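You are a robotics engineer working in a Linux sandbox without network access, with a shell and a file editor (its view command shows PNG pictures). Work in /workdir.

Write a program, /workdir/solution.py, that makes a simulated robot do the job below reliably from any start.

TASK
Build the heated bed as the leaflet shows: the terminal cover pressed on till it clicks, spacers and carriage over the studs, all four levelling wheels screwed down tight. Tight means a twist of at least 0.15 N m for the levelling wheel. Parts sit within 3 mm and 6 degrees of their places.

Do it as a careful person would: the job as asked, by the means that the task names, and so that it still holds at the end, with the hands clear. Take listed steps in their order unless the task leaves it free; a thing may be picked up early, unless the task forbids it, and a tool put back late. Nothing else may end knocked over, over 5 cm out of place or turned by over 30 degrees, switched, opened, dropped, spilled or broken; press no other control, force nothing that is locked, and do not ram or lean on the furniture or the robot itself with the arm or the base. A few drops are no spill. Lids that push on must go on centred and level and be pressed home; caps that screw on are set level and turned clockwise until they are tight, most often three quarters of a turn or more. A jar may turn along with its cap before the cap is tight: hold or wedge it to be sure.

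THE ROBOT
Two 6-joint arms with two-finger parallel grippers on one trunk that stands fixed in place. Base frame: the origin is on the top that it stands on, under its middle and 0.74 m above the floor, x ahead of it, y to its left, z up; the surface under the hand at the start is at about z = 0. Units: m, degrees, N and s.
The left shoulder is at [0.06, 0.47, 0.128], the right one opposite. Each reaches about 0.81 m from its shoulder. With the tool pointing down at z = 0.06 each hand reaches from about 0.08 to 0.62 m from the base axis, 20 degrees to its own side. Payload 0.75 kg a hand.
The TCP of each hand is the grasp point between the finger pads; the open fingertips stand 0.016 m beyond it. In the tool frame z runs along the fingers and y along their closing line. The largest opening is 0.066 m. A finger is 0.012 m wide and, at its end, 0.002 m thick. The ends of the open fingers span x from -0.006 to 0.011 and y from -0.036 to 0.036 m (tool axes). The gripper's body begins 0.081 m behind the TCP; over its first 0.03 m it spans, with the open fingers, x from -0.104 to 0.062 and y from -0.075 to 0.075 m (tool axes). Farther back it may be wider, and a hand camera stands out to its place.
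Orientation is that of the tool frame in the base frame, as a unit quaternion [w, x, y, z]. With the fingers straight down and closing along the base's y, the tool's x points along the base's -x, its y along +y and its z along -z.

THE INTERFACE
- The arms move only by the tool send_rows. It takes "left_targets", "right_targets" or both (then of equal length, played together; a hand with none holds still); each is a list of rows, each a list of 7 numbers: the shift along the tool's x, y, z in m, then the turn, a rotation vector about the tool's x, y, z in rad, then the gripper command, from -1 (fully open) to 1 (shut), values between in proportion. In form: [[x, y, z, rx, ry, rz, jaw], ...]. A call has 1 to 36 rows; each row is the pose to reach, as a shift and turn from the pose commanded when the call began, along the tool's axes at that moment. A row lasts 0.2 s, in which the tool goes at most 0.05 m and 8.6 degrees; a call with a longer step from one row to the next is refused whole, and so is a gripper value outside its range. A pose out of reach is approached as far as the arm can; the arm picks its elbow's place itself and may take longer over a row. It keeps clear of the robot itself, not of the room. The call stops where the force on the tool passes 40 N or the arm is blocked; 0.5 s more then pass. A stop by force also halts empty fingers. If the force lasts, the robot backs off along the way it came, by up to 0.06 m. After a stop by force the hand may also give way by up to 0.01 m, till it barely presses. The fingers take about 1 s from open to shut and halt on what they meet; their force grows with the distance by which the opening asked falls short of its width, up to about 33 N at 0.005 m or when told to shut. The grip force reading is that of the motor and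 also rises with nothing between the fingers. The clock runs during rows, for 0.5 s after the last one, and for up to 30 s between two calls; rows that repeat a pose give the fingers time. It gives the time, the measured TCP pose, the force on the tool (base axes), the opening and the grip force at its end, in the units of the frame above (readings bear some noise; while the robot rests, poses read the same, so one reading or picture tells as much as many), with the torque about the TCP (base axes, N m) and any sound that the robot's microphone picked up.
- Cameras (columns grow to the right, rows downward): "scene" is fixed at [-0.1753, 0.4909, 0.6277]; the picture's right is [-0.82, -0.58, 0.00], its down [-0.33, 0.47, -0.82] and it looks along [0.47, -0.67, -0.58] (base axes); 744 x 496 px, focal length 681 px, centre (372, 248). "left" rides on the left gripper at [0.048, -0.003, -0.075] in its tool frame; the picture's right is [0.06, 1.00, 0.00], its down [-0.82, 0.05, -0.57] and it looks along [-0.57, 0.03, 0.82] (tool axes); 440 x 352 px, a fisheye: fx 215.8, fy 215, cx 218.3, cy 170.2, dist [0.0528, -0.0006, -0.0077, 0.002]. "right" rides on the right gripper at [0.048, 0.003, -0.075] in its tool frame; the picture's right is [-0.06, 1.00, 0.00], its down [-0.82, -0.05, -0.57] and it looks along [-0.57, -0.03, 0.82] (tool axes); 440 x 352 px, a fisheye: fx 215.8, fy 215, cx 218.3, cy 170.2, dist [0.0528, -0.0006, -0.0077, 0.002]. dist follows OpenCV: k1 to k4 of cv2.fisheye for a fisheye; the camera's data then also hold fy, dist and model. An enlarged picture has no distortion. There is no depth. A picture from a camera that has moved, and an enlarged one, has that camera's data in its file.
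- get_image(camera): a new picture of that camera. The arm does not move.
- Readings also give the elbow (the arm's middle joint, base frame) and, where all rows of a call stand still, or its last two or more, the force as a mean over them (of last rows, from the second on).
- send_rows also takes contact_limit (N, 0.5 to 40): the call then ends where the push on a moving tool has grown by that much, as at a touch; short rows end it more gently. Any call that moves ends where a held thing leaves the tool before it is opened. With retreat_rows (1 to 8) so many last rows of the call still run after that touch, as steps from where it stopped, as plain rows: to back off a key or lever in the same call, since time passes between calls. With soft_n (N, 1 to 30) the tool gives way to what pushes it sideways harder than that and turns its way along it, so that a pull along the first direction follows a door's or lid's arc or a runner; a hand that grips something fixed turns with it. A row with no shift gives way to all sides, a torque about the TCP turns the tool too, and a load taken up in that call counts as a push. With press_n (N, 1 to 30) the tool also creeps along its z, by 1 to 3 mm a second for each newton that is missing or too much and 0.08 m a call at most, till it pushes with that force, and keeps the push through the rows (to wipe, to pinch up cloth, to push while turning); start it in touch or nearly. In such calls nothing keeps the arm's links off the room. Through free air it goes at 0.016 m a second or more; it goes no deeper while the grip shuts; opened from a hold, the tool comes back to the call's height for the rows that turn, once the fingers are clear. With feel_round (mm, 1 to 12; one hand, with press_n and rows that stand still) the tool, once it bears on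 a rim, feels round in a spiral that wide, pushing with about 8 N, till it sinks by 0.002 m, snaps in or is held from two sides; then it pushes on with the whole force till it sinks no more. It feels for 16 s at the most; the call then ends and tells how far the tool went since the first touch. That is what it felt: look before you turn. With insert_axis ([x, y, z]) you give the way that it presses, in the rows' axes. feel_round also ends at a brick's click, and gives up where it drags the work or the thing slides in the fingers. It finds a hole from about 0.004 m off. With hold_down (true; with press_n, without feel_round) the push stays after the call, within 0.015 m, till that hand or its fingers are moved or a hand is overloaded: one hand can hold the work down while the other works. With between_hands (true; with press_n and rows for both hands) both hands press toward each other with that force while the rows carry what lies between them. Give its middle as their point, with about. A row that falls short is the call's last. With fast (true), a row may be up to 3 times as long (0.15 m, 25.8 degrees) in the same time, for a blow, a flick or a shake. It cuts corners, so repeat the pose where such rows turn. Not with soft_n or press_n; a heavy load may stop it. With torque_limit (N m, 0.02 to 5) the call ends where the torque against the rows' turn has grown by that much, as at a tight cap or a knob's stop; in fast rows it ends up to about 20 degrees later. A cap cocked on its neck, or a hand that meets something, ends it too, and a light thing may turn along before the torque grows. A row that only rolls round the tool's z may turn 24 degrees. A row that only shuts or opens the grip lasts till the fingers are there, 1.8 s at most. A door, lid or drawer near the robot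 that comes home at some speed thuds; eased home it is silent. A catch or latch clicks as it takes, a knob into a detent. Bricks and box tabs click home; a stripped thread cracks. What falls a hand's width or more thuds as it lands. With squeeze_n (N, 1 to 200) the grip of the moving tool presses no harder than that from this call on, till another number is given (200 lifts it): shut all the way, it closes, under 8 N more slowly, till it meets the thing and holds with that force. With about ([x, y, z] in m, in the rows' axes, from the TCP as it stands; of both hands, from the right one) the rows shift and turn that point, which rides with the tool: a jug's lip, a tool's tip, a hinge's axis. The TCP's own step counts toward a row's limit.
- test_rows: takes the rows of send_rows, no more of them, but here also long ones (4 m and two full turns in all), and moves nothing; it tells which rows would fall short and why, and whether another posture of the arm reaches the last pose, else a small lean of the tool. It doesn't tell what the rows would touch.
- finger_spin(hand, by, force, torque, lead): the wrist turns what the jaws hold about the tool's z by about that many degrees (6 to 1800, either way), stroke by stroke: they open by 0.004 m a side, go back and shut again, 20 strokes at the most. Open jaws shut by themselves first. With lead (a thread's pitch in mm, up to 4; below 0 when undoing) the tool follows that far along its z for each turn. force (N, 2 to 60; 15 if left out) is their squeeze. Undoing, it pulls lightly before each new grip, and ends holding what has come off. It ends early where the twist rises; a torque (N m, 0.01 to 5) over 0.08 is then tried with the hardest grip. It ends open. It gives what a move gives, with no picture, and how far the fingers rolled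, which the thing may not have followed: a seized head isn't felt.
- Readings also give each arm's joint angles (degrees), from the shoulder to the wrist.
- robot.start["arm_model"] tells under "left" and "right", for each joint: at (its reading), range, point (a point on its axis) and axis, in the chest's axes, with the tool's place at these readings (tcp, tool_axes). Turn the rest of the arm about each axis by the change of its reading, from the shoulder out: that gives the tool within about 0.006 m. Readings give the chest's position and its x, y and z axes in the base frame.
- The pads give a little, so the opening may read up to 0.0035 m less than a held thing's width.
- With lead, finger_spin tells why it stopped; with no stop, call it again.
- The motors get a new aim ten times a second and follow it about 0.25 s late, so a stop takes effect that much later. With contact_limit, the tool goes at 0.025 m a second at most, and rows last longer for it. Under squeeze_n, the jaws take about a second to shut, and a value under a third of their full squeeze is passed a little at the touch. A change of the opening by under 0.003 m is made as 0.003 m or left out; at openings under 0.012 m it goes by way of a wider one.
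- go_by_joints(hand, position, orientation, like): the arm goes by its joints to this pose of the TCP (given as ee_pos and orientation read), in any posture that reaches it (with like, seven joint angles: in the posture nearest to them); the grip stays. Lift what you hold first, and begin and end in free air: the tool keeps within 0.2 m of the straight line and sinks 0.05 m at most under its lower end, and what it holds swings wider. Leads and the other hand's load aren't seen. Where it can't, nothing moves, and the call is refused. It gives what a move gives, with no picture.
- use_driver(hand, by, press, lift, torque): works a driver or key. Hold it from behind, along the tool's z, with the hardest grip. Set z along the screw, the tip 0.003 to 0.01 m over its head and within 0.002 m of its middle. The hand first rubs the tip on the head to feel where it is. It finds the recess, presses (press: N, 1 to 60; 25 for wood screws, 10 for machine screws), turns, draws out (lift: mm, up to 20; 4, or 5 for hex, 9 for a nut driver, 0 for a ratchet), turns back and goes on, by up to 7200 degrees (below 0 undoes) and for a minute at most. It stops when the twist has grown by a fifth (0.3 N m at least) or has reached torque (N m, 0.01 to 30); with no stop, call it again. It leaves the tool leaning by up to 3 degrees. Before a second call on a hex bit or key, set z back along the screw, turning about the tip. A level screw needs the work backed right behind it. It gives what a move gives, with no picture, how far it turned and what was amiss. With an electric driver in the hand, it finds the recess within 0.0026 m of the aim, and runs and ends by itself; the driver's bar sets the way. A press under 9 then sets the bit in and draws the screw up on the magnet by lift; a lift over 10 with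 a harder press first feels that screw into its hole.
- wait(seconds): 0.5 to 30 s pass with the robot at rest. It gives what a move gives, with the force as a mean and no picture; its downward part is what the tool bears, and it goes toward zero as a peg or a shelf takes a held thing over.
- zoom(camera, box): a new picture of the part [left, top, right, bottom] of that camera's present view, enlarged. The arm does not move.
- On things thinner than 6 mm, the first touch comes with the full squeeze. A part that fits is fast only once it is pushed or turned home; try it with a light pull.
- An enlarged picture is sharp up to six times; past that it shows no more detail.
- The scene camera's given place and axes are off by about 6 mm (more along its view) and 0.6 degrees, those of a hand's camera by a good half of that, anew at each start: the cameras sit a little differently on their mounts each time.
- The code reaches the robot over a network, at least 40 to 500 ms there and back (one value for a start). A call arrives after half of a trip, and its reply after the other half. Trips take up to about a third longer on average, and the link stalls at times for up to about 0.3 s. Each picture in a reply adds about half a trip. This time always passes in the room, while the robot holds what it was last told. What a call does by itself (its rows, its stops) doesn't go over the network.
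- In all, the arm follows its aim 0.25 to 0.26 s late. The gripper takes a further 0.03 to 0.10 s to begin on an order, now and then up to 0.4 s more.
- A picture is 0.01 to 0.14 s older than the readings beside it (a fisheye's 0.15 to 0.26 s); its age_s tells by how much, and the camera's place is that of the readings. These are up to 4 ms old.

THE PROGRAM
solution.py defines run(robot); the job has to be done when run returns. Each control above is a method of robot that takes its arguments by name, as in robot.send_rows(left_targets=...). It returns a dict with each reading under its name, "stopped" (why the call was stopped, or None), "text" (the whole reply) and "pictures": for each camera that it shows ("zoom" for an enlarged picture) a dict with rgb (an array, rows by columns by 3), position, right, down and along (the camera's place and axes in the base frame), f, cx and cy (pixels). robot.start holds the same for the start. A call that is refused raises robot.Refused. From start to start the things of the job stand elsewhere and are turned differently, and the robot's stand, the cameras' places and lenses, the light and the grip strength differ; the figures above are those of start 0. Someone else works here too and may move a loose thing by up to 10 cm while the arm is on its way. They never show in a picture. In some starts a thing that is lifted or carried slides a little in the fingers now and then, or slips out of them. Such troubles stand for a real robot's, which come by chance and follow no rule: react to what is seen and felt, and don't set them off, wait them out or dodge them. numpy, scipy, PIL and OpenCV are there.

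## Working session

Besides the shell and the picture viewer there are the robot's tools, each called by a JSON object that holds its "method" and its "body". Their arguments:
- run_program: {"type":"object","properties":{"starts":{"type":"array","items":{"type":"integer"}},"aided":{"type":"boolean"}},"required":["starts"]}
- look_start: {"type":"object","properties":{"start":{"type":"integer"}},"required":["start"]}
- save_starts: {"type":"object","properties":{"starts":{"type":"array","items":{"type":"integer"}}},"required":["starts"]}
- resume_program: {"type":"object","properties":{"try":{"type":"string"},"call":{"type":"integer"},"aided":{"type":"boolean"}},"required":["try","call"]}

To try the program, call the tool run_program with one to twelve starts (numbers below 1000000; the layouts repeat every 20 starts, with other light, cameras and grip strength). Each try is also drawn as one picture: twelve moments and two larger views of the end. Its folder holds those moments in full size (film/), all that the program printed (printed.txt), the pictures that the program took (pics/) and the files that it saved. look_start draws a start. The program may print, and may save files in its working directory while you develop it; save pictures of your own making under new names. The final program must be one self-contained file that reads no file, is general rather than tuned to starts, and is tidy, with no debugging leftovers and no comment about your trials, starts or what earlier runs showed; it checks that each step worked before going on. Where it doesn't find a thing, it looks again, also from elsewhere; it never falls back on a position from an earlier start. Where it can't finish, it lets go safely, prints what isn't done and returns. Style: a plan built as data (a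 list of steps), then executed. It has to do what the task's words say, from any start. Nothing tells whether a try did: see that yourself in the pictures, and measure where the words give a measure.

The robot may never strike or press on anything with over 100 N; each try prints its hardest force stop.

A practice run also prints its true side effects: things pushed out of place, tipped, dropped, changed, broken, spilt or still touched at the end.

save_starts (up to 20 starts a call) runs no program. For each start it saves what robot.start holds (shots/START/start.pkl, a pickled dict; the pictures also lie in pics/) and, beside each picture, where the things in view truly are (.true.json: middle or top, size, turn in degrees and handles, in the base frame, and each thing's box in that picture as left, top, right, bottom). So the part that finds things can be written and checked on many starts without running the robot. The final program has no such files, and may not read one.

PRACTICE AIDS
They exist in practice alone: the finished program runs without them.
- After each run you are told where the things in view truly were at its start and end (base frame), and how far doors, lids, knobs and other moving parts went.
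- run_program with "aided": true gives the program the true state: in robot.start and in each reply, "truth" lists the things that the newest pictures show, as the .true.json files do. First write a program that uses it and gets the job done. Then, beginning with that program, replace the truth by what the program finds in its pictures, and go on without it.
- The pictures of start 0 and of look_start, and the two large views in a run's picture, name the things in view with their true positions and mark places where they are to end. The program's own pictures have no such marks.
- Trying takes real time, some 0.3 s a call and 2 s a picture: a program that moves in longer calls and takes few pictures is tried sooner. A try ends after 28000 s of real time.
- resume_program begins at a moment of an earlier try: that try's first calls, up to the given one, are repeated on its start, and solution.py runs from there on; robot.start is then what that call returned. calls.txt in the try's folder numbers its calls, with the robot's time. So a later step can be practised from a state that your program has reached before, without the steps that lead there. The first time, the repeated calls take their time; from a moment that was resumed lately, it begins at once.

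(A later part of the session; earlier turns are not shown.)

```bash
cd /workdir && wc -l src/*.py && cat src/h_job.py
```

```text
   95 src/a_geom.py
   37 src/b_shapes.py
  193 src/c_vision.py
  273 src/d_arm.py
  155 src/e_parts.py
  188 src/f_plan.py
  260 src/g_workplace.py
  288 src/h_job.py
 1489 total
# ------------------------------------------------------------------------------- the job

ATTEMPTS = 10
HOVER = 8.0          # the clearance for lining a part up, as an approach may end some mm low
PRESS_FORCE = 32.0   # N
TWIST = 0.25         # N m, beyond the wrist's own friction
WRIST_RANGE = 162.0  # how far the wrist rolls either way
WIND_UP = 40.0       # how far it may roll until a tight wheel's twist is felt
THREAD_TURN = 2500.0   # a wheel that is still loose after this has not taken the thread
WHEEL_GRASP = 15.5   # how far out a wheel is taken again, for the fingertips to clear the carriage


class Job(Workplace):
    """The handling of the parts."""

    def carry_out(self, step):
        """Do a step, trying again after setbacks; tell whether it is done."""
        self.placed = None
        for _ in range(ATTEMPTS):
            try:
                self.prepare()
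                self.empty_hand(step)
                self.fit_part(step)
                return True
            except Setback as setback:
                print(f"{step.name}: {setback}")
        return False

    def fit_part(self, step):
        """Go on with the part that already sits on the seat, or else fetch one."""
        part = self.see_seat(step)[0] if self.placed else None
        if part is None:
            self.fetch(step)
            self.put_on(step)
        try:
            if part:
                self.take_again(part)
                self.slide_on(step, self.hold.seated(self.bed))
            step.fasten(self)
        finally:
            self.let_go()
        part, height = self.see_seat(step)
        if part is None or height > step.tolerance:
            raise Setback(f"the {step.kind.name} is not down on its seat")
        self.fitted.append(Part(step.kind, frame(*step.seat)))

    def see_seat(self, step):
        """The part that sits on a step's seat and how far above it, if there is one."""
        arm, kind = self.use(self.placed.arm), step.kind
        for turn in (0, 25):
            seat = self.placed.seat @ frame(rz=turn if kind.is_round else 0)
            arm.travel(raised(self.bed @ seat @ inv(self.placed.pose), 40 + turn),
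                       self.placed.width + FINGER_ROOM)
            seat = self.see_bed(arm, [*self.fitted, Part(kind, seat)]) @ seat
            view = arm.look(Part(kind, seat).surroundings(9))
            guesses = [seat @ frame(z=height, rz=yaw) for height in (0, 4)
                       for yaw in ((0, 10, 20) if kind is WHEEL else (0,))]
            slack = (0.7, 0.7, 3, 1, 1, 10 if kind is WHEEL else 1)
            pose, score = best_fit(view, kind.shape, guesses, slack, 2.5, kind.cue)
            if score > 0.64 and distance(pose, seat) < 3:
                return Part(kind, pose), pose[2, 3] - seat[2, 3]
        self.placed = None
        self.forget()
        return None, None

    # ---- taking and leaving

    def fetch(self, step):
        """Get a part into a hand so that it can go on its seat, by way of the table if need be."""
        finisher = self.nearest_arm(apply(self.bed, step.seat))
        part = self.choose(step.kind, finisher)
        for detours in range(5):
            part = self.inspect(part)
            terrain = self.terrain(without=part)
            grip, direct = plan_grip(self.arms, finisher, part, step, terrain, detours)
            self.pick_up(part, grip.arm, grip.tool(part, terrain)[0], grip.width(part.kind))
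            if direct:
                return
            part = self.set_down(finisher)
        raise Setback(f"the {step.kind.name} won't stand up")

    def pick_up(self, part, arm, tool, width):
        self.use(arm).travel(raised(above(part, tool, width), 35), width + FINGER_ROOM)
        self.close_on(part, arm, tool, width)
        self.loose.remove(part)
        arm.rise(22)
        self.check_grip()
        self.see_held()

    def take_again(self, part):
        """Shut the fingers on the part that has been put on, with the wrist rolled as it is."""
        arm, tool = self.placed.arm, part.pose @ inv(self.placed.pose)
        if part.kind is WHEEL:
            tool = frame(*part.pose[:3, 3], rz=heading(arm.pose())) @ frame(z=WHEEL_GRASP, rx=180)
        self.close_on(part, arm, tool, self.placed.width)
        self.hold.seat = self.placed.seat
        self.check_grip()
        self.see_held()

    def close_on(self, part, arm, tool, width):
        """Come down over a part, look at it once more and shut the fingers on it."""
        kind = part.kind
        arm.settle(raised(above(part, tool, width), 10))
        view = arm.look(part.surroundings(10))
        slack = (4, 4, 2, 0.7, 0.7, 3)
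        pose, score = max((fit(view, kind.shape, part.pose, slack, search, kind.cue)
                           for search in (3, 7)), key=itemgetter(1))
        if score < 0.6:
            raise Setback(f"the {kind.name} has been moved")
        tool, part.pose = pose @ inv(part.pose) @ tool, pose
        arm.settle(above(part, tool, width), 0.7 if kind is WHEEL else 1.2)
        if arm.lower(tool[2, 3]) > 4.5:
            raise Setback("the fingers have landed on something")
        held = right_way_up(kind, inv(arm.pose()) @ pose)
        held[1, 3] = 0
        self.hold = Hold(arm, kind, held, width)
        arm.set_gap(0, squeeze_n=kind.squeeze)

    def let_go(self):
        if self.hold:
            hold, self.hold = self.hold, None
            hold.arm.shift(hold.arm.pose())
            hold.arm.set_gap(hold.width + FINGER_ROOM)
            hold.arm.rise(35)

    def set_down(self, finisher):
        hold, arm = self.hold, self.hold.arm
        _, tool = best_setting(arm, finisher, hold.kind, hold.pose, hold.width, self.terrain())
        if tool is None:
            raise Setback(f"there is no room to put the {hold.kind.name} down")
        arm.travel(raised(tool, 40))
        arm.settle(raised(tool, 16))
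        arm.lower(tool[2, 3] - 2)
        self.loose.append(Part(hold.kind, tool @ hold.pose))
        self.let_go()
        return self.loose[-1]

    def empty_hand(self, step):
        """Put down what a setback has left in the fingers; if it is gone, forget the table."""
        if self.hold:
            self.hold.arm.rise(10)
            if self.hold.arm.gap() > 4:
                self.placed = None
                self.set_down(self.nearest_arm(apply(self.bed, step.seat)))
            else:
                self.let_go()
                self.forget()

    def withdraw(self, step):
        """Leave the hands empty and clear of the work."""
        with suppress(Setback):
            self.empty_hand(step)
        for action in (self.let_go, *(arm.park for arm in self.arms)):
            with suppress(Setback):
                action()

    # ---- putting on and fastening

    def put_on(self, step):
        """Lower the held part over its studs or the terminal until it rests."""
        hold, arm = self.hold, self.hold.arm
        _, hold.seat = best_seating(arm, step, hold.pose, hold.width, self.terrain())
        if hold.seat is None:
            raise Setback(f"the {hold.kind.name} sits badly in the fingers")
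        inward = (arm.shoulder - self.bed[:3, 3]) * (1, 1, 0)
        for offset in (0, 1.2, -1.2, 0):
            seated = self.line_up(step, frame(*offset * inward / norm(inward)))
            self.placed, arm.clicked = hold, False
            if self.slide_on(step, seated):
                return
            arm.rise(step.entry + 10)
        raise Setback(f"the {step.kind.name} keeps catching")

    def line_up(self, step, offset):
        """Bring the held part over its seat, or just beside it; give the tool's seated pose."""
        hold, arm, bed = self.hold, self.hold.arm, self.bed
        arm.travel(raised(hold.seated(bed), step.entry + 35))
        arm.settle(raised(hold.seated(bed), step.entry + 15))
        for attempt in range(6):
            self.check_grip()
            self.see_held()
            if 180 - tilt(hold.pose) > hold.kind.steepest + 3:
                raise Setback(f"the {hold.kind.name} has tilted in the fingers")
            if attempt < 2:
                bed = self.see_bed(arm, self.fitted)
                if hold.kind.is_round:
                    bed = self.see_corner(arm, bed, step.seat[:2])
                bed = offset @ bed
            miss = difference(arm.pose() @ hold.pose, bed @ hold.seat)
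            is_aligned = norm(miss[:2]) < 0.7 and (hold.kind.is_round or abs(miss[5]) < 0.7)
            if attempt and is_aligned or miss[2] < step.entry:   # once on, it can't go sideways
                break
            arm.settle(raised(hold.seated(bed), step.entry + HOVER), 0.55)
            arm.lower(hold.seated(bed)[2, 3] + step.entry + 2.5)
        return hold.seated(bed)

    def slide_on(self, step, seated):
        """Slide the held part past where it may catch, then until it rests; tell if it went."""
        arm, resting = self.hold.arm, seated[2, 3] + step.rest - 2.5
        heights = {max(seated[2, 3] + step.entry - 9, resting), resting}
        return all(arm.slide_down(height) for height in sorted(heights, reverse=True)
                   if height < arm.pose()[2, 3])

    def leave_loose(self):
        """A spacer or the carriage only has to lie on what is under it."""

    def press_home(self):
        """Let go of the cover and press on its middle with the shut fingertips till it clicks."""
        arm = self.hold.arm
        tool = arm.pose()
        tool[:3, 3] += apply(tool @ self.hold.pose, (0, 0, 6.5)) - apply(tool, (4, 0, 16))
        self.let_go()
        if not arm.clicked:
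            arm.set_gap(4)
            arm.settle(raised(tool, 10), 1.5)
            arm.lower(tool[2, 3])
            arm.press(PRESS_FORCE)
            arm.rise(25)
        if not arm.clicked:
            raise Setback("the cover has not clicked")

    def tighten(self):
        """Screw the wheel down stroke by stroke, until it is still tight in a fresh grip."""
        arm, was_tight, total = self.hold.arm, False, 0
        for _ in range(14):
            turn, is_tight = self.stroke() if 11 < self.hold.pose[2, 3] < 18 else (0, False)
            if was_tight and is_tight and turn < WIND_UP:
                return
            total = 0 if is_tight else total + turn
            if total > THREAD_TURN:
                self.take_off()
                raise Setback("the wheel finds no thread, so it has to be turned over")
            wheel, was_tight = Part(WHEEL, arm.pose() @ self.hold.pose), is_tight
            self.let_go()
            arm.roll(-LOBE * ((arm.joints(arm.aim)[5] + WRIST_RANGE) // LOBE))
            self.take_again(wheel)
        raise Setback("the wheel does not get tight")

    def take_off(self):
        """Lift the held wheel off its stud and put it down, as one that is upside down."""
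        self.hold.arm.rise(20)
        self.check_grip()
        self.hold.pose, self.placed = self.hold.pose @ frame(rx=180), None
        self.set_down(self.hold.arm)

    def stroke(self):
        """Turn the wheel, feeling for the twist; give how far it went and whether it is tight."""
        arm, turn, twist = self.hold.arm, 0, TWIST
        while arm.joints(arm.aim)[5] < WRIST_RANGE - 17:
            step = 20 if twist < 0.6 * TWIST else 6
            turn, before, twist = turn + step, twist, arm.roll(step, 1) - arm.drag
            self.check_grip()
            if min(before, twist) > TWIST or twist > 1.6 * TWIST:
                return turn, True
        return turn, False


# ------------------------------------------------------------------------------ the plan

@dataclass
class Step:
    name: str
    kind: Kind
    seat: tuple        # where the part's middle ends, in the bed's frame
    entry: float       # how far above that it first meets its studs or the terminal
    rest: float        # how far above that it rests until it is fastened
    fasten: object
    tolerance: float   # how far above its seat it may be seen in the end


PLAN = [
    Step("press the terminal cover on", COVER, (46, 0, 6.5), 9, 0.5, Job.press_home, 2.8),
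    *(Step(f"put a spacer over stud {number}", SPACER, (x, y, 9), 31, 0, Job.leave_loose, 2.8)
      for number, (x, y) in enumerate(STUDS, 1)),
    Step("put the carriage over the studs", CARRIAGE, (0, 0, 28), 13, 0, Job.leave_loose, 2.8),
    *(Step(f"screw a wheel down on stud {number}", WHEEL, (x, y, 26.5), 10, 3.3, Job.tighten, 1.6)
      for number, (x, y) in enumerate(STUDS, 1)),
]


def run(robot):
    job = Job(robot)
    done = list(takewhile(job.carry_out, PLAN))
    job.withdraw(PLAN[min(len(done), len(PLAN) - 1)])
    for step in PLAN[len(done):]:
        print(f"Not done: {step.name}")
    if len(done) == len(PLAN):
        print("The bed is built.")
```

```bash
cd /workdir && cat src/d_arm.py src/f_plan.py
```

```text
# ---------------------------------------------------------------------------------- arms

DOWN = frame(ry=180)
OPEN_GAP = 66.0
TRAVEL_HEIGHT = 100.0
JOINT_MIN = np.array([-170, -60, 15, -80, 15, -168])
JOINT_MAX = np.array([170, 77, 150, 80, 122, 168])
FRICTION_PLAY = np.array([0.35, 0.75, 0.65, 0.35, 0.3, 0.35])
SIDEWAYS = np.array([True, False, False, True, False, True])
WRIST_LIFT = np.array([0, 0, 0, 0, -1.7, 0])
SINKING_LAG = np.array([0, 0.6, 0.55, 0, -0.25, 0])
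APPROACH = ((-2.5, -2.3), (-0.7, -2.1), (1.2, -1.8), (1.2, -1.4), (0, -1), (0, -0.5), (0, 0))
STRAIGHTEST = 12.0   # the least bend of the elbow that is ever asked for
ERROR_SPREAD = np.array([0.7, 0.7, 0.7, 3, 3, 3, 5, 5, 5])


def camera_pose(picture):
    return from_axes(1000 * np.array(picture["position"]),
                     [picture[axis] for axis in ("right", "down", "along")])


class Arm:
    """One arm and its camera.  Poses are true ones, unless they are called read poses."""

    def __init__(self, robot, side):
        self.robot, self.side = robot, side
        self.take_reading(robot.start)
        model = robot.start["arm_model"][side]
        shoulder, elbow, wrist = 1000 * np.array(model["point"])[[1, 3, 5]]
        chest = from_axes(1000 * np.array(robot.start["chest position"]), robot.start["chest axes"])
        self.shoulder = apply(chest, shoulder)
        self.links = np.array([norm(elbow - shoulder), norm(wrist - elbow),
                               norm(1000 * np.array(model["tcp"]) - wrist)])
        self.sign = np.sign(self.shoulder[1])
        self.error, self.calibrated = np.zeros(9), False
        self.aim = self.read
        self.opening = OPEN_GAP
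        self.sense = 0
        self.clicked = False
        self.drag = 0.0
        self.lag = np.array([0, 0.3, 0.3, 0, -0.3, 0])
        self.fisheye = robot.start["pictures"][side]
        self.mount = inv(self.read) @ camera_pose(self.fisheye)

    def joints(self, pose):
        """Swing, upper arm's lean, elbow's bend and the three wrist angles for a tool pose.

        For a pose that lies too far away, the arm points toward it.
        """
        upper, fore, hand = self.links
        x, y, z = wrist = pose[:3, 3] - hand * pose[:3, 2] - self.shoulder
        cosine = (wrist @ wrist - upper ** 2 - fore ** 2) / (2 * upper * fore)
        bend = np.arccos(np.clip(cosine, -1, np.cos(np.radians(STRAIGHTEST))))
        lean = (np.arctan2(np.hypot(x, y), z)
                - np.arctan2(fore * np.sin(bend), upper + fore * np.cos(bend)))
        swing, lean, bend = np.degrees([np.arctan2(y, x), lean, bend])
        rest = frame(ry=-lean - bend) @ frame(rz=-swing) @ pose
        return np.r_[swing, lean, bend, np.degrees(np.arctan2(rest[1, 2], rest[0, 2])), tilt(rest),
                     np.degrees(np.arctan2(rest[2, 1], -rest[2, 0]))]

    def tool_pose(self, joints):
        upper, fore, hand = self.links
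        return (frame(*self.shoulder, rz=joints[0]) @ frame(ry=joints[1])
                @ frame(z=upper, ry=joints[2]) @ frame(z=fore, rz=joints[3])
                @ frame(ry=joints[4]) @ frame(z=hand, rz=joints[5]))

    def to_true(self, read):
        return frame(*self.error[6:]) @ self.tool_pose(self.joints(read) + self.error[:6])

    def to_read(self, pose):
        return self.tool_pose(self.joints(frame(*-self.error[6:]) @ pose) - self.error[:6])

    def take_reading(self, reading):
        turn = Rotation.from_quat(np.roll(reading[f"{self.side}_orientation"], -1))
        self.reading, self.last_picture = reading, None
        self.read = frame(*1000 * np.array(reading[f"{self.side}_ee_pos"]),
                          *turn.as_rotvec(degrees=True))

    def pose(self):
        return self.to_true(self.read)

    def gap(self):
        return 1000 * self.reading[f"{self.side}_finger_gap"]

    def force(self):
        return self.reading[f"{self.side}_wrist_force"][2]

    def strain(self, pose, hover=30.0):
        """How awkward it is to work at a pose and just above it; infinite if out of reach."""
        low, high = self.joints(pose), self.joints(raised(pose, hover))
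        if any((angles < JOINT_MIN).any() or (angles > JOINT_MAX).any() for angles in (low, high)):
            return np.inf
        return (max(0, 45 - high[2]) / 7) ** 2 + max(0, abs(low[5]) - 60) / 60 + abs(low[3]) / 40

    def ask(self, control, **arguments):
        try:
            return getattr(self.robot, control)(**arguments)
        except self.robot.Refused as refusal:
            raise Setback(str(refusal)) from refusal

    def send(self, reads, **options):
        """Go through some read poses; tell whether the call ran without being stopped."""
        jaw = float(np.clip(1 - 2 * self.opening / OPEN_GAP, -1, 1))
        reads = [self.tool_pose(self.joints(read)) for read in reads]
        steps = [unframe(inv(self.aim) @ read) for read in reads]
        rows = [[*step[:3] / 1000, *np.radians(step[3:]), jaw] for step in steps]
        self.take_reading(self.ask("send_rows", **{f"{self.side}_targets": rows}, **options))
        self.aim = reads[-1]
        sounds = self.reading["text"].partition("heard:")[2]
        self.clicked |= "snap" in sounds or "click" in sounds
        if self.reading["stopped"] or "out of reach" in self.reading["text"]:
            self.aim, self.sense = self.read, 0
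            return False
        return True

    def run_through(self, reads):
        if not self.send(reads):
            raise Setback(self.reading["stopped"] or "a place is out of reach")

    def take_up(self, sense):
        """The aim at which friction is about to let the tool sink (1), rest (0) or rise (-1)."""
        change, self.sense = sense - self.sense, sense
        return self.tool_pose(self.joints(self.aim) + change * SINKING_LAG)

    def set_gap(self, gap, **options):
        self.opening = gap
        self.send([self.take_up(0)] * 3, **options)

    def line(self, start, end, step=30.0):
        """Read poses along a straight line, turning as the joints' ranges allow."""
        first, last = self.joints(start), self.joints(end)
        turn = abs(last - first)
        count = max(norm(end[:3, 3] - start[:3, 3]) / step, (turn.sum() - turn[2]) / 8)
        reads = []
        for share in np.linspace(0, 1, int(count) + 2)[1:]:
            reads.append(self.tool_pose(first + share * (last - first)))
            reads[-1][:3, 3] = start[:3, 3] + share * (end[:3, 3] - start[:3, 3])
        return reads

    def travel(self, pose, gap=None):
        """Go up, across and down to a pose, and on the way open the fingers to a gap."""
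        self.opening = gap or self.opening
        end = self.to_read(pose)
        corners = [self.aim, end]
        if norm(difference(end, self.aim)[[0, 1, 3, 4, 5]]) > 15:
            corners[1:1] = [raised(read, max(0, TRAVEL_HEIGHT - read[2, 3])) for read in corners]
        reads = [read for pair in zip(corners, corners[1:]) for read in self.line(*pair)]
        self.sense = 0
        for first in range(0, len(reads), 20):
            self.run_through(reads[first:first + 20] + reads[first:first + 20][-1:])

    def park(self):
        if self.sign * self.aim[1, 3] < 330:
            self.rise((140 if self.sign * self.aim[1, 3] > 150 else TRAVEL_HEIGHT) - self.aim[2, 3])
            self.travel(frame(280, 360 * self.sign, 250) @ DOWN)

    def rise(self, height):
        if height > 0:
            start = self.take_up(-1)
            self.run_through([start] + self.line(start, raised(start, height), 8))

    def settle(self, pose, tolerance=np.inf):
        """Come down to a pose in free air until the tool rests within a tolerance of it.

        Friction holds each joint back by a fixed amount as long as it comes from the same
        side, so the tool backs off for every approach and aims beyond the pose by that lag.
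        """
        read, gain = self.to_read(pose), 0.5 if tolerance < np.inf else 1
        for attempt in range(7):
            end = self.joints(read) + self.lag
            way = [self.tool_pose(end + FRICTION_PLAY * np.where(SIDEWAYS, side, down)
                                  + WRIST_LIFT * down) for side, down in APPROACH]
            self.run_through(self.line(self.aim, way[0]) + way)
            self.sense = 1
            self.lag += gain * (end - self.joints(self.read) - self.lag)
            miss = difference(read, self.read)
            if max(norm(miss[:2]), abs(miss[2]) / 3) < tolerance * (1 + attempt / 10):
                return

    def lower(self, height, step=3.0):
        """Go straight on down to a height; give how far above it the tool is held up."""
        start = self.take_up(1)
        self.run_through(self.line(start, raised(start, height - self.pose()[2, 3]), step))
        return self.pose()[2, 3] - height

    def shift(self, pose):
        """Aim anew at a pose within a few mm; the tool then presses on nothing that it touches."""
        self.sense = 1 if pose[2, 3] < self.pose()[2, 3] + 1 else -1
        joints = self.joints(self.to_read(pose)) + self.lag + (self.sense - 1) * SINKING_LAG
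        self.send(self.line(self.aim, self.tool_pose(joints)))

    def wiggle(self):
        """Rock the joints so that friction lets the tool yield to what guides it."""
        rest = self.joints(self.aim)
        sizes = np.linspace(1.5, 0.6, 12) * np.tile((1, 1, -1, -1), 3)
        sways = np.outer(sizes, FRICTION_PLAY * (1, 0.5, -0.5, 1, 1, 1))
        self.run_through([self.tool_pose(rest + sway) for sway in sways] + [self.aim])

    def slide_down(self, height):
        """Go down to about a height, wiggling if something catches; tell whether it got there."""
        self.lower(height)
        if self.is_caught(height):
            self.wiggle()
        return not self.is_caught(height)

    def is_caught(self, height):
        return self.pose()[2, 3] - height > (4.5 if self.force() > 7 else 6)

    def press(self, force):
        """Push down ever harder until something clicks or a force is reached; then ease off."""
        start = self.aim
        while not self.clicked and self.force() < force and start[2, 3] - self.aim[2, 3] < 70:
            self.run_through(self.line(self.aim, raised(self.aim, -4), 2))
        self.run_through(self.line(self.aim, start, 10))
        self.sense = 0

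    def roll(self, turn, sense=0):
        """Roll the last joint; give the torque about the vertical that it then bears."""
        start = self.take_up(sense)
        parts = np.linspace(0, turn, int(abs(turn) / 23) + 2)
        self.run_through([start @ frame(rz=part) for part in parts])
        return self.reading[f"{self.side}_torque"][2]

    def feel_drag(self):
        """Measure the last joint's own friction, in free air."""
        self.roll(-80)
        self.drag = np.mean([self.roll(10) for _ in range(12)])

    def viewpoint(self, target, reach, yaw=0.0, sight=19.0):
        """A pose from which the camera looks down at a point from this far away."""
        x, y = (target - self.shoulder)[:2]
        ahead = self.mount[:3, 3] + reach * frame(ry=-sight)[:3, 2]
        for lean in (0, 10, 20, 30, 40):
            pose = (frame(*target, rz=np.degrees(np.arctan2(y, x))) @ frame(ry=-lean)
                    @ frame(rz=yaw) @ DOWN @ frame(*-ahead))
            if self.strain(pose, 0) < 12:
                return pose
        return None

    def look(self, points=None, in_hand=False):
        """A whole picture, or one enlarged round some points, in the base's or the tool's frame."""
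        if points is None:
            picture = self.ask("get_image", camera=self.side)["pictures"][self.side]
        else:
            camera = self.mount if in_hand else self.pose() @ self.mount
            pixels = View(self.fisheye, camera).project(points)
            size = np.array(self.fisheye["rgb"].shape[1::-1])
            low = np.clip(pixels.min(axis=0), 0, size - 60)
            high = np.clip(pixels.max(axis=0), low + 60, size)
            reply = self.ask("zoom", camera=self.side, box=[int(n) for n in (*low, *high)])
            picture = reply["pictures"]["zoom"]
        if self.last_picture:   # a joint may have slipped since
            self.read = camera_pose(picture) @ inv(camera_pose(self.last_picture)) @ self.read
        self.last_picture = picture
        tool = np.eye(4) if in_hand else self.pose()
        view = View(picture, tool @ self.mount)
        view.hide(fingers(self.gap()), tool)
        return view

    def find_mount(self):
        """Find where the camera sits on the hand, from the fingertips against the table."""
        for x, y in ((130, 140), (140, 240), (150, 60), (280, 200)):
            self.travel(frame(x, y * self.sign, 120) @ DOWN)
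            view = self.look(box(20, 50, 16, 16) + (4, 0, 0), in_hand=True)
            view.hidden[:] = 0
            pose, score = best_fit(view, fingers(self.gap()), [frame(x) for x in (0, -6, 6)],
                                   (8, 3, 8, 0.2, 0.2, 0.3), 8, darkness)
            if score > 0.8:
                self.mount = inv(pose) @ self.mount
                return
        raise Setback(f"the {self.side} camera does not show the fingertips")


# ------------------------------------------------------------------------------ planning

FINGER_ROOM = 14.0   # how much wider than a part the fingers open
DETOUR_COST = 9.0    # of putting a part down on the way, against the costs of awkward grips
LEANS = (0, -10, 10, -20, 20, -28, 28, -35, 35, -42, 42)


@cache
def hand_points(width):
    """Points on the fingers, both open and shut on a part, and under the gripper and its camera."""
    shares = np.linspace(0, 1, 14)[:, None, None] ** 1.6
    corners = FINGER_TIP + shares * (FINGER_ROOT - FINGER_TIP)
    finger = np.vstack([(1 - s) * corners[:, :2] + s * corners[:, 2:]
                        for s in np.linspace(0, 1, 5)]).reshape(-1, 3)
    pair = [(finger + (0, gap / 2, 0)) * (1, side, 1)
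            for gap in (width, width + FINGER_ROOM) for side in (-1, 1)]
    body = np.mgrid[-104:62:18j, -75:75:16j, -81:-81:1j].reshape(3, -1).T
    camera = np.mgrid[50:70:3j, -24:24:6j, -60:-60:1j].reshape(3, -1).T
    return np.vstack([*pair, body, camera])


class Terrain:
    """The heights of the things on the table, on a grid of 1 mm."""

    CORNER, SIZE = np.array([-100, -600]), np.array([900, 1200])

    def __init__(self, bed, parts):
        self.bed = bed
        solids = (TRUNK + [apply(bed, piece) for piece in FIXTURE]
                  + [apply(part.pose, piece) for part in parts for piece in part.kind.shape])
        heights = np.zeros(self.SIZE, np.float32)
        for solid in sorted(solids, key=lambda points: points[:, 2].max()):
            cv2.fillConvexPoly(heights, cv2.convexHull(self.cells(solid)[:, ::-1].copy()),
                               solid[:, 2].max())
        self.grown = {margin: cv2.dilate(heights, cv2.getStructuringElement(
            cv2.MORPH_ELLIPSE, (2 * margin + 1,) * 2)) for margin in (0, 1, 4, 8)}

    def cells(self, points):
        return np.int32(np.clip(np.round(points[..., :2] - self.CORNER), 0, self.SIZE - 1))

    def height(self, points, margin=0):
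        cells = self.cells(points)
        return self.grown[margin][cells[..., 0], cells[..., 1]]

    def headroom(self, points, margin=1):
        return (points[:, 2] - self.height(points, margin)).min()

    def risk(self, hand):
        """How close the hand comes to things, to the leaflet and to what is beside the board."""
        if self.headroom(hand) < -1:
            return np.inf
        x, y, z = apply(inv(self.bed), hand).T
        leaflet = max(0, (x - 145 - 0.5 * (z + MAT_HEIGHT)).max())
        beside = max(0, np.minimum(abs(y) - 320, 130 - z).max())
        close = sum(cost for margin, cost in ((1, 5), (4, 2), (8, 1))
                    if self.headroom(hand, margin) < 1)
        return close + leaflet / 4 + beside / 20

    def free_spots(self, radius):
        """Level places, in the middle of the table and round the bed, where a part has room."""
        spots = np.mgrid[130:440:12, -200:200:12].reshape(2, -1).T
        level = np.uint8(cv2.morphologyEx(self.grown[0], cv2.MORPH_GRADIENT, np.ones((3, 3))) == 0)
        room = cv2.distanceTransform(level, cv2.DIST_L2, 5)[tuple(self.cells(spots).T)] - radius
        ground = self.height(spots)
        usable = (room > 6) & (ground < MAT_HEIGHT - 1)
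        return np.c_[spots, ground][usable], room[usable]


@dataclass
class Grip:
    arm: Arm
    closing: np.ndarray   # the fingers' closing line in the part's frame
    lean: float           # the tool's lean about that line
    cost: float = 0.0

    def width(self, kind):
        return 2 * (kind.half[0] if kind.is_round else abs(self.closing) @ kind.half)

    def tool(self, part, terrain):
        """The tool's pose, lifted as far as the fingertips need; and that lift."""
        closing = part.pose[:3, :3] @ self.closing
        down = np.array([0, 0, -1]) + closing[2] * closing
        pose = from_axes(part.pose[:3, 3], [np.cross(closing, down), closing, down])
        pose = pose @ frame(ry=self.lean) @ inv(frame(*part.kind.grasp))
        floating = np.clip(terrain.headroom(part.corners(), 0), -3, 3)
        hand = apply(pose, hand_points(self.width(part.kind)))
        lift = max(0, 2.2 + floating - terrain.headroom(hand))
        return raised(pose, lift), lift


def above(part, tool, width):
    """The tool's pose raised until the fingertips just clear the part's top."""
    tips = apply(tool, hand_points(width))[:, 2].min()
    return raised(tool, part.corners()[:, 2].max() + 4 - tips)


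def closing_lines(part):
    axis = part.pose[:3, 2]
    if not part.kind.is_round:
        lines = [sign * line for line in np.eye(3)[:2] for sign in (1, -1)]
        return [line for line in lines if abs(part.pose[2, :3] @ line) < 0.4]
    if abs(axis[2]) > 0.97:
        return [frame(rz=yaw)[:3, 0] for yaw in range(0, 360, 15)]
    across = np.cross(axis, (0, 0, 1)) @ part.pose[:3, :3]
    return [sign * across / norm(across) for sign in (1, -1)]


def possible_grips(arms, part, terrain):
    """The ways to take a part, best first, each with where it puts the part in the hand."""
    grips = []
    above_middle = part.corners()[:, 2].max() - part.pose[2, 3]
    for closing, lean in product(closing_lines(part), LEANS):
        grip = Grip(None, closing, lean)
        tool, lift = grip.tool(part, terrain)
        if lift > above_middle or abs(lean) > part.kind.flattest:
            continue
        hand = apply(tool, hand_points(grip.width(part.kind)))
        cost = terrain.risk(hand) + lift / 2 + abs(lean) / 12
        for arm in arms:
            grips.append((Grip(arm, closing, lean, cost + arm.strain(tool)),
                          right_way_up(part.kind, inv(tool) @ part.pose)))
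    return sorted((g for g in grips if g[0].cost < np.inf), key=lambda g: g[0].cost)


def right_way_up(kind, held):
    """A spacer is the same either way up: take the end toward the hand as its top."""
    return held @ frame(rx=180) if kind is SPACER and held[2, 2] > 0 else held


def best_seating(arm, step, held, width, terrain):
    """The cost of putting a held part on its seat, and the seat as turned for that."""
    options = [(np.inf, None)]
    lean = 180 - tilt(held)
    if lean < step.kind.steepest:
        for yaw in range(0, 360, 15 if step.kind.is_round else 180):
            seat = frame(*step.seat, rz=yaw)
            tool = terrain.bed @ seat @ inv(held)
            cost = arm.strain(tool, step.entry + 15) + lean / 12
            if cost < np.inf:
                in_view = apply(tool, (30, 0, 0))[:2] - terrain.bed[:2, 3]
                options.append((cost + terrain.risk(apply(tool, hand_points(width)))
                                + norm(in_view) / 20, seat))
    return min(options, key=itemgetter(0))


def best_setting(arm, finisher, kind, held, width, terrain):
    """The cost and the tool's pose for putting a held part down as upright as can be,
    within easy reach of the arm that is to fit it."""
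    radius = norm(np.vstack(kind.shape)[:, :2], axis=1).max()
    spots, room = terrain.free_spots(radius)
    stretch = [np.maximum(0, norm((spots - user.shoulder)[:, :2], axis=1) - 520)
               for user in (arm, finisher)]
    costs = np.maximum(0, 45 - room) / 6 + stretch[0] / 25 + stretch[1] / 10
    upright = np.degrees(np.arctan2(held[0, 2], -held[2, 2]))
    leans = {np.clip(upright, -limit, limit) for limit in LEANS if 20 <= limit <= kind.flattest}
    options = [(np.inf, None)]
    for index, yaw, lean in product(np.argsort(costs)[:12:2], range(0, 360, 30), leans):
        part = Part(kind, frame(*spots[index], rz=yaw) @ DOWN @ frame(ry=lean) @ held)
        part.pose[:2, 3] = spots[index, :2]
        tool = part.rested(spots[index, 2]).pose @ inv(held)
        cost = costs[index] + arm.strain(tool) + tilt(part.pose) / 2
        if cost < min(options, key=itemgetter(0))[0]:
            options.append((cost + terrain.risk(apply(tool, hand_points(width))), tool))
    return min(options, key=itemgetter(0))


def plan_grip(arms, finisher, part, step, terrain, detours):
    """The best way to take a part, and whether it can go straight to its seat from there."""
    grips = possible_grips(arms, part, terrain)
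    if not grips:
        raise Setback(f"there is no room to take the {part.kind.name}")
    least, best = grips[0][0].cost + (detours + 1) * DETOUR_COST, None
    for grip, held in grips:
        if grip.cost < least - 1:
            cost = grip.cost + best_seating(grip.arm, step, held, grip.width(part.kind), terrain)[0]
            least, best = min((least, best), (cost, grip), key=itemgetter(0))
    if best:
        return best, True
    least = np.inf
    for grip, held in sorted(grips, key=lambda g: g[0].cost + max(0, 145 - tilt(g[1])) / 2)[:8]:
        cost = grip.cost + best_setting(grip.arm, finisher, part.kind, held,
                                        grip.width(part.kind), terrain)[0]
        least, best = min((least, best), (cost, grip), key=itemgetter(0))
    if best is None:
        raise Setback(f"there is no room to put the {part.kind.name} down")
    return best, False
```

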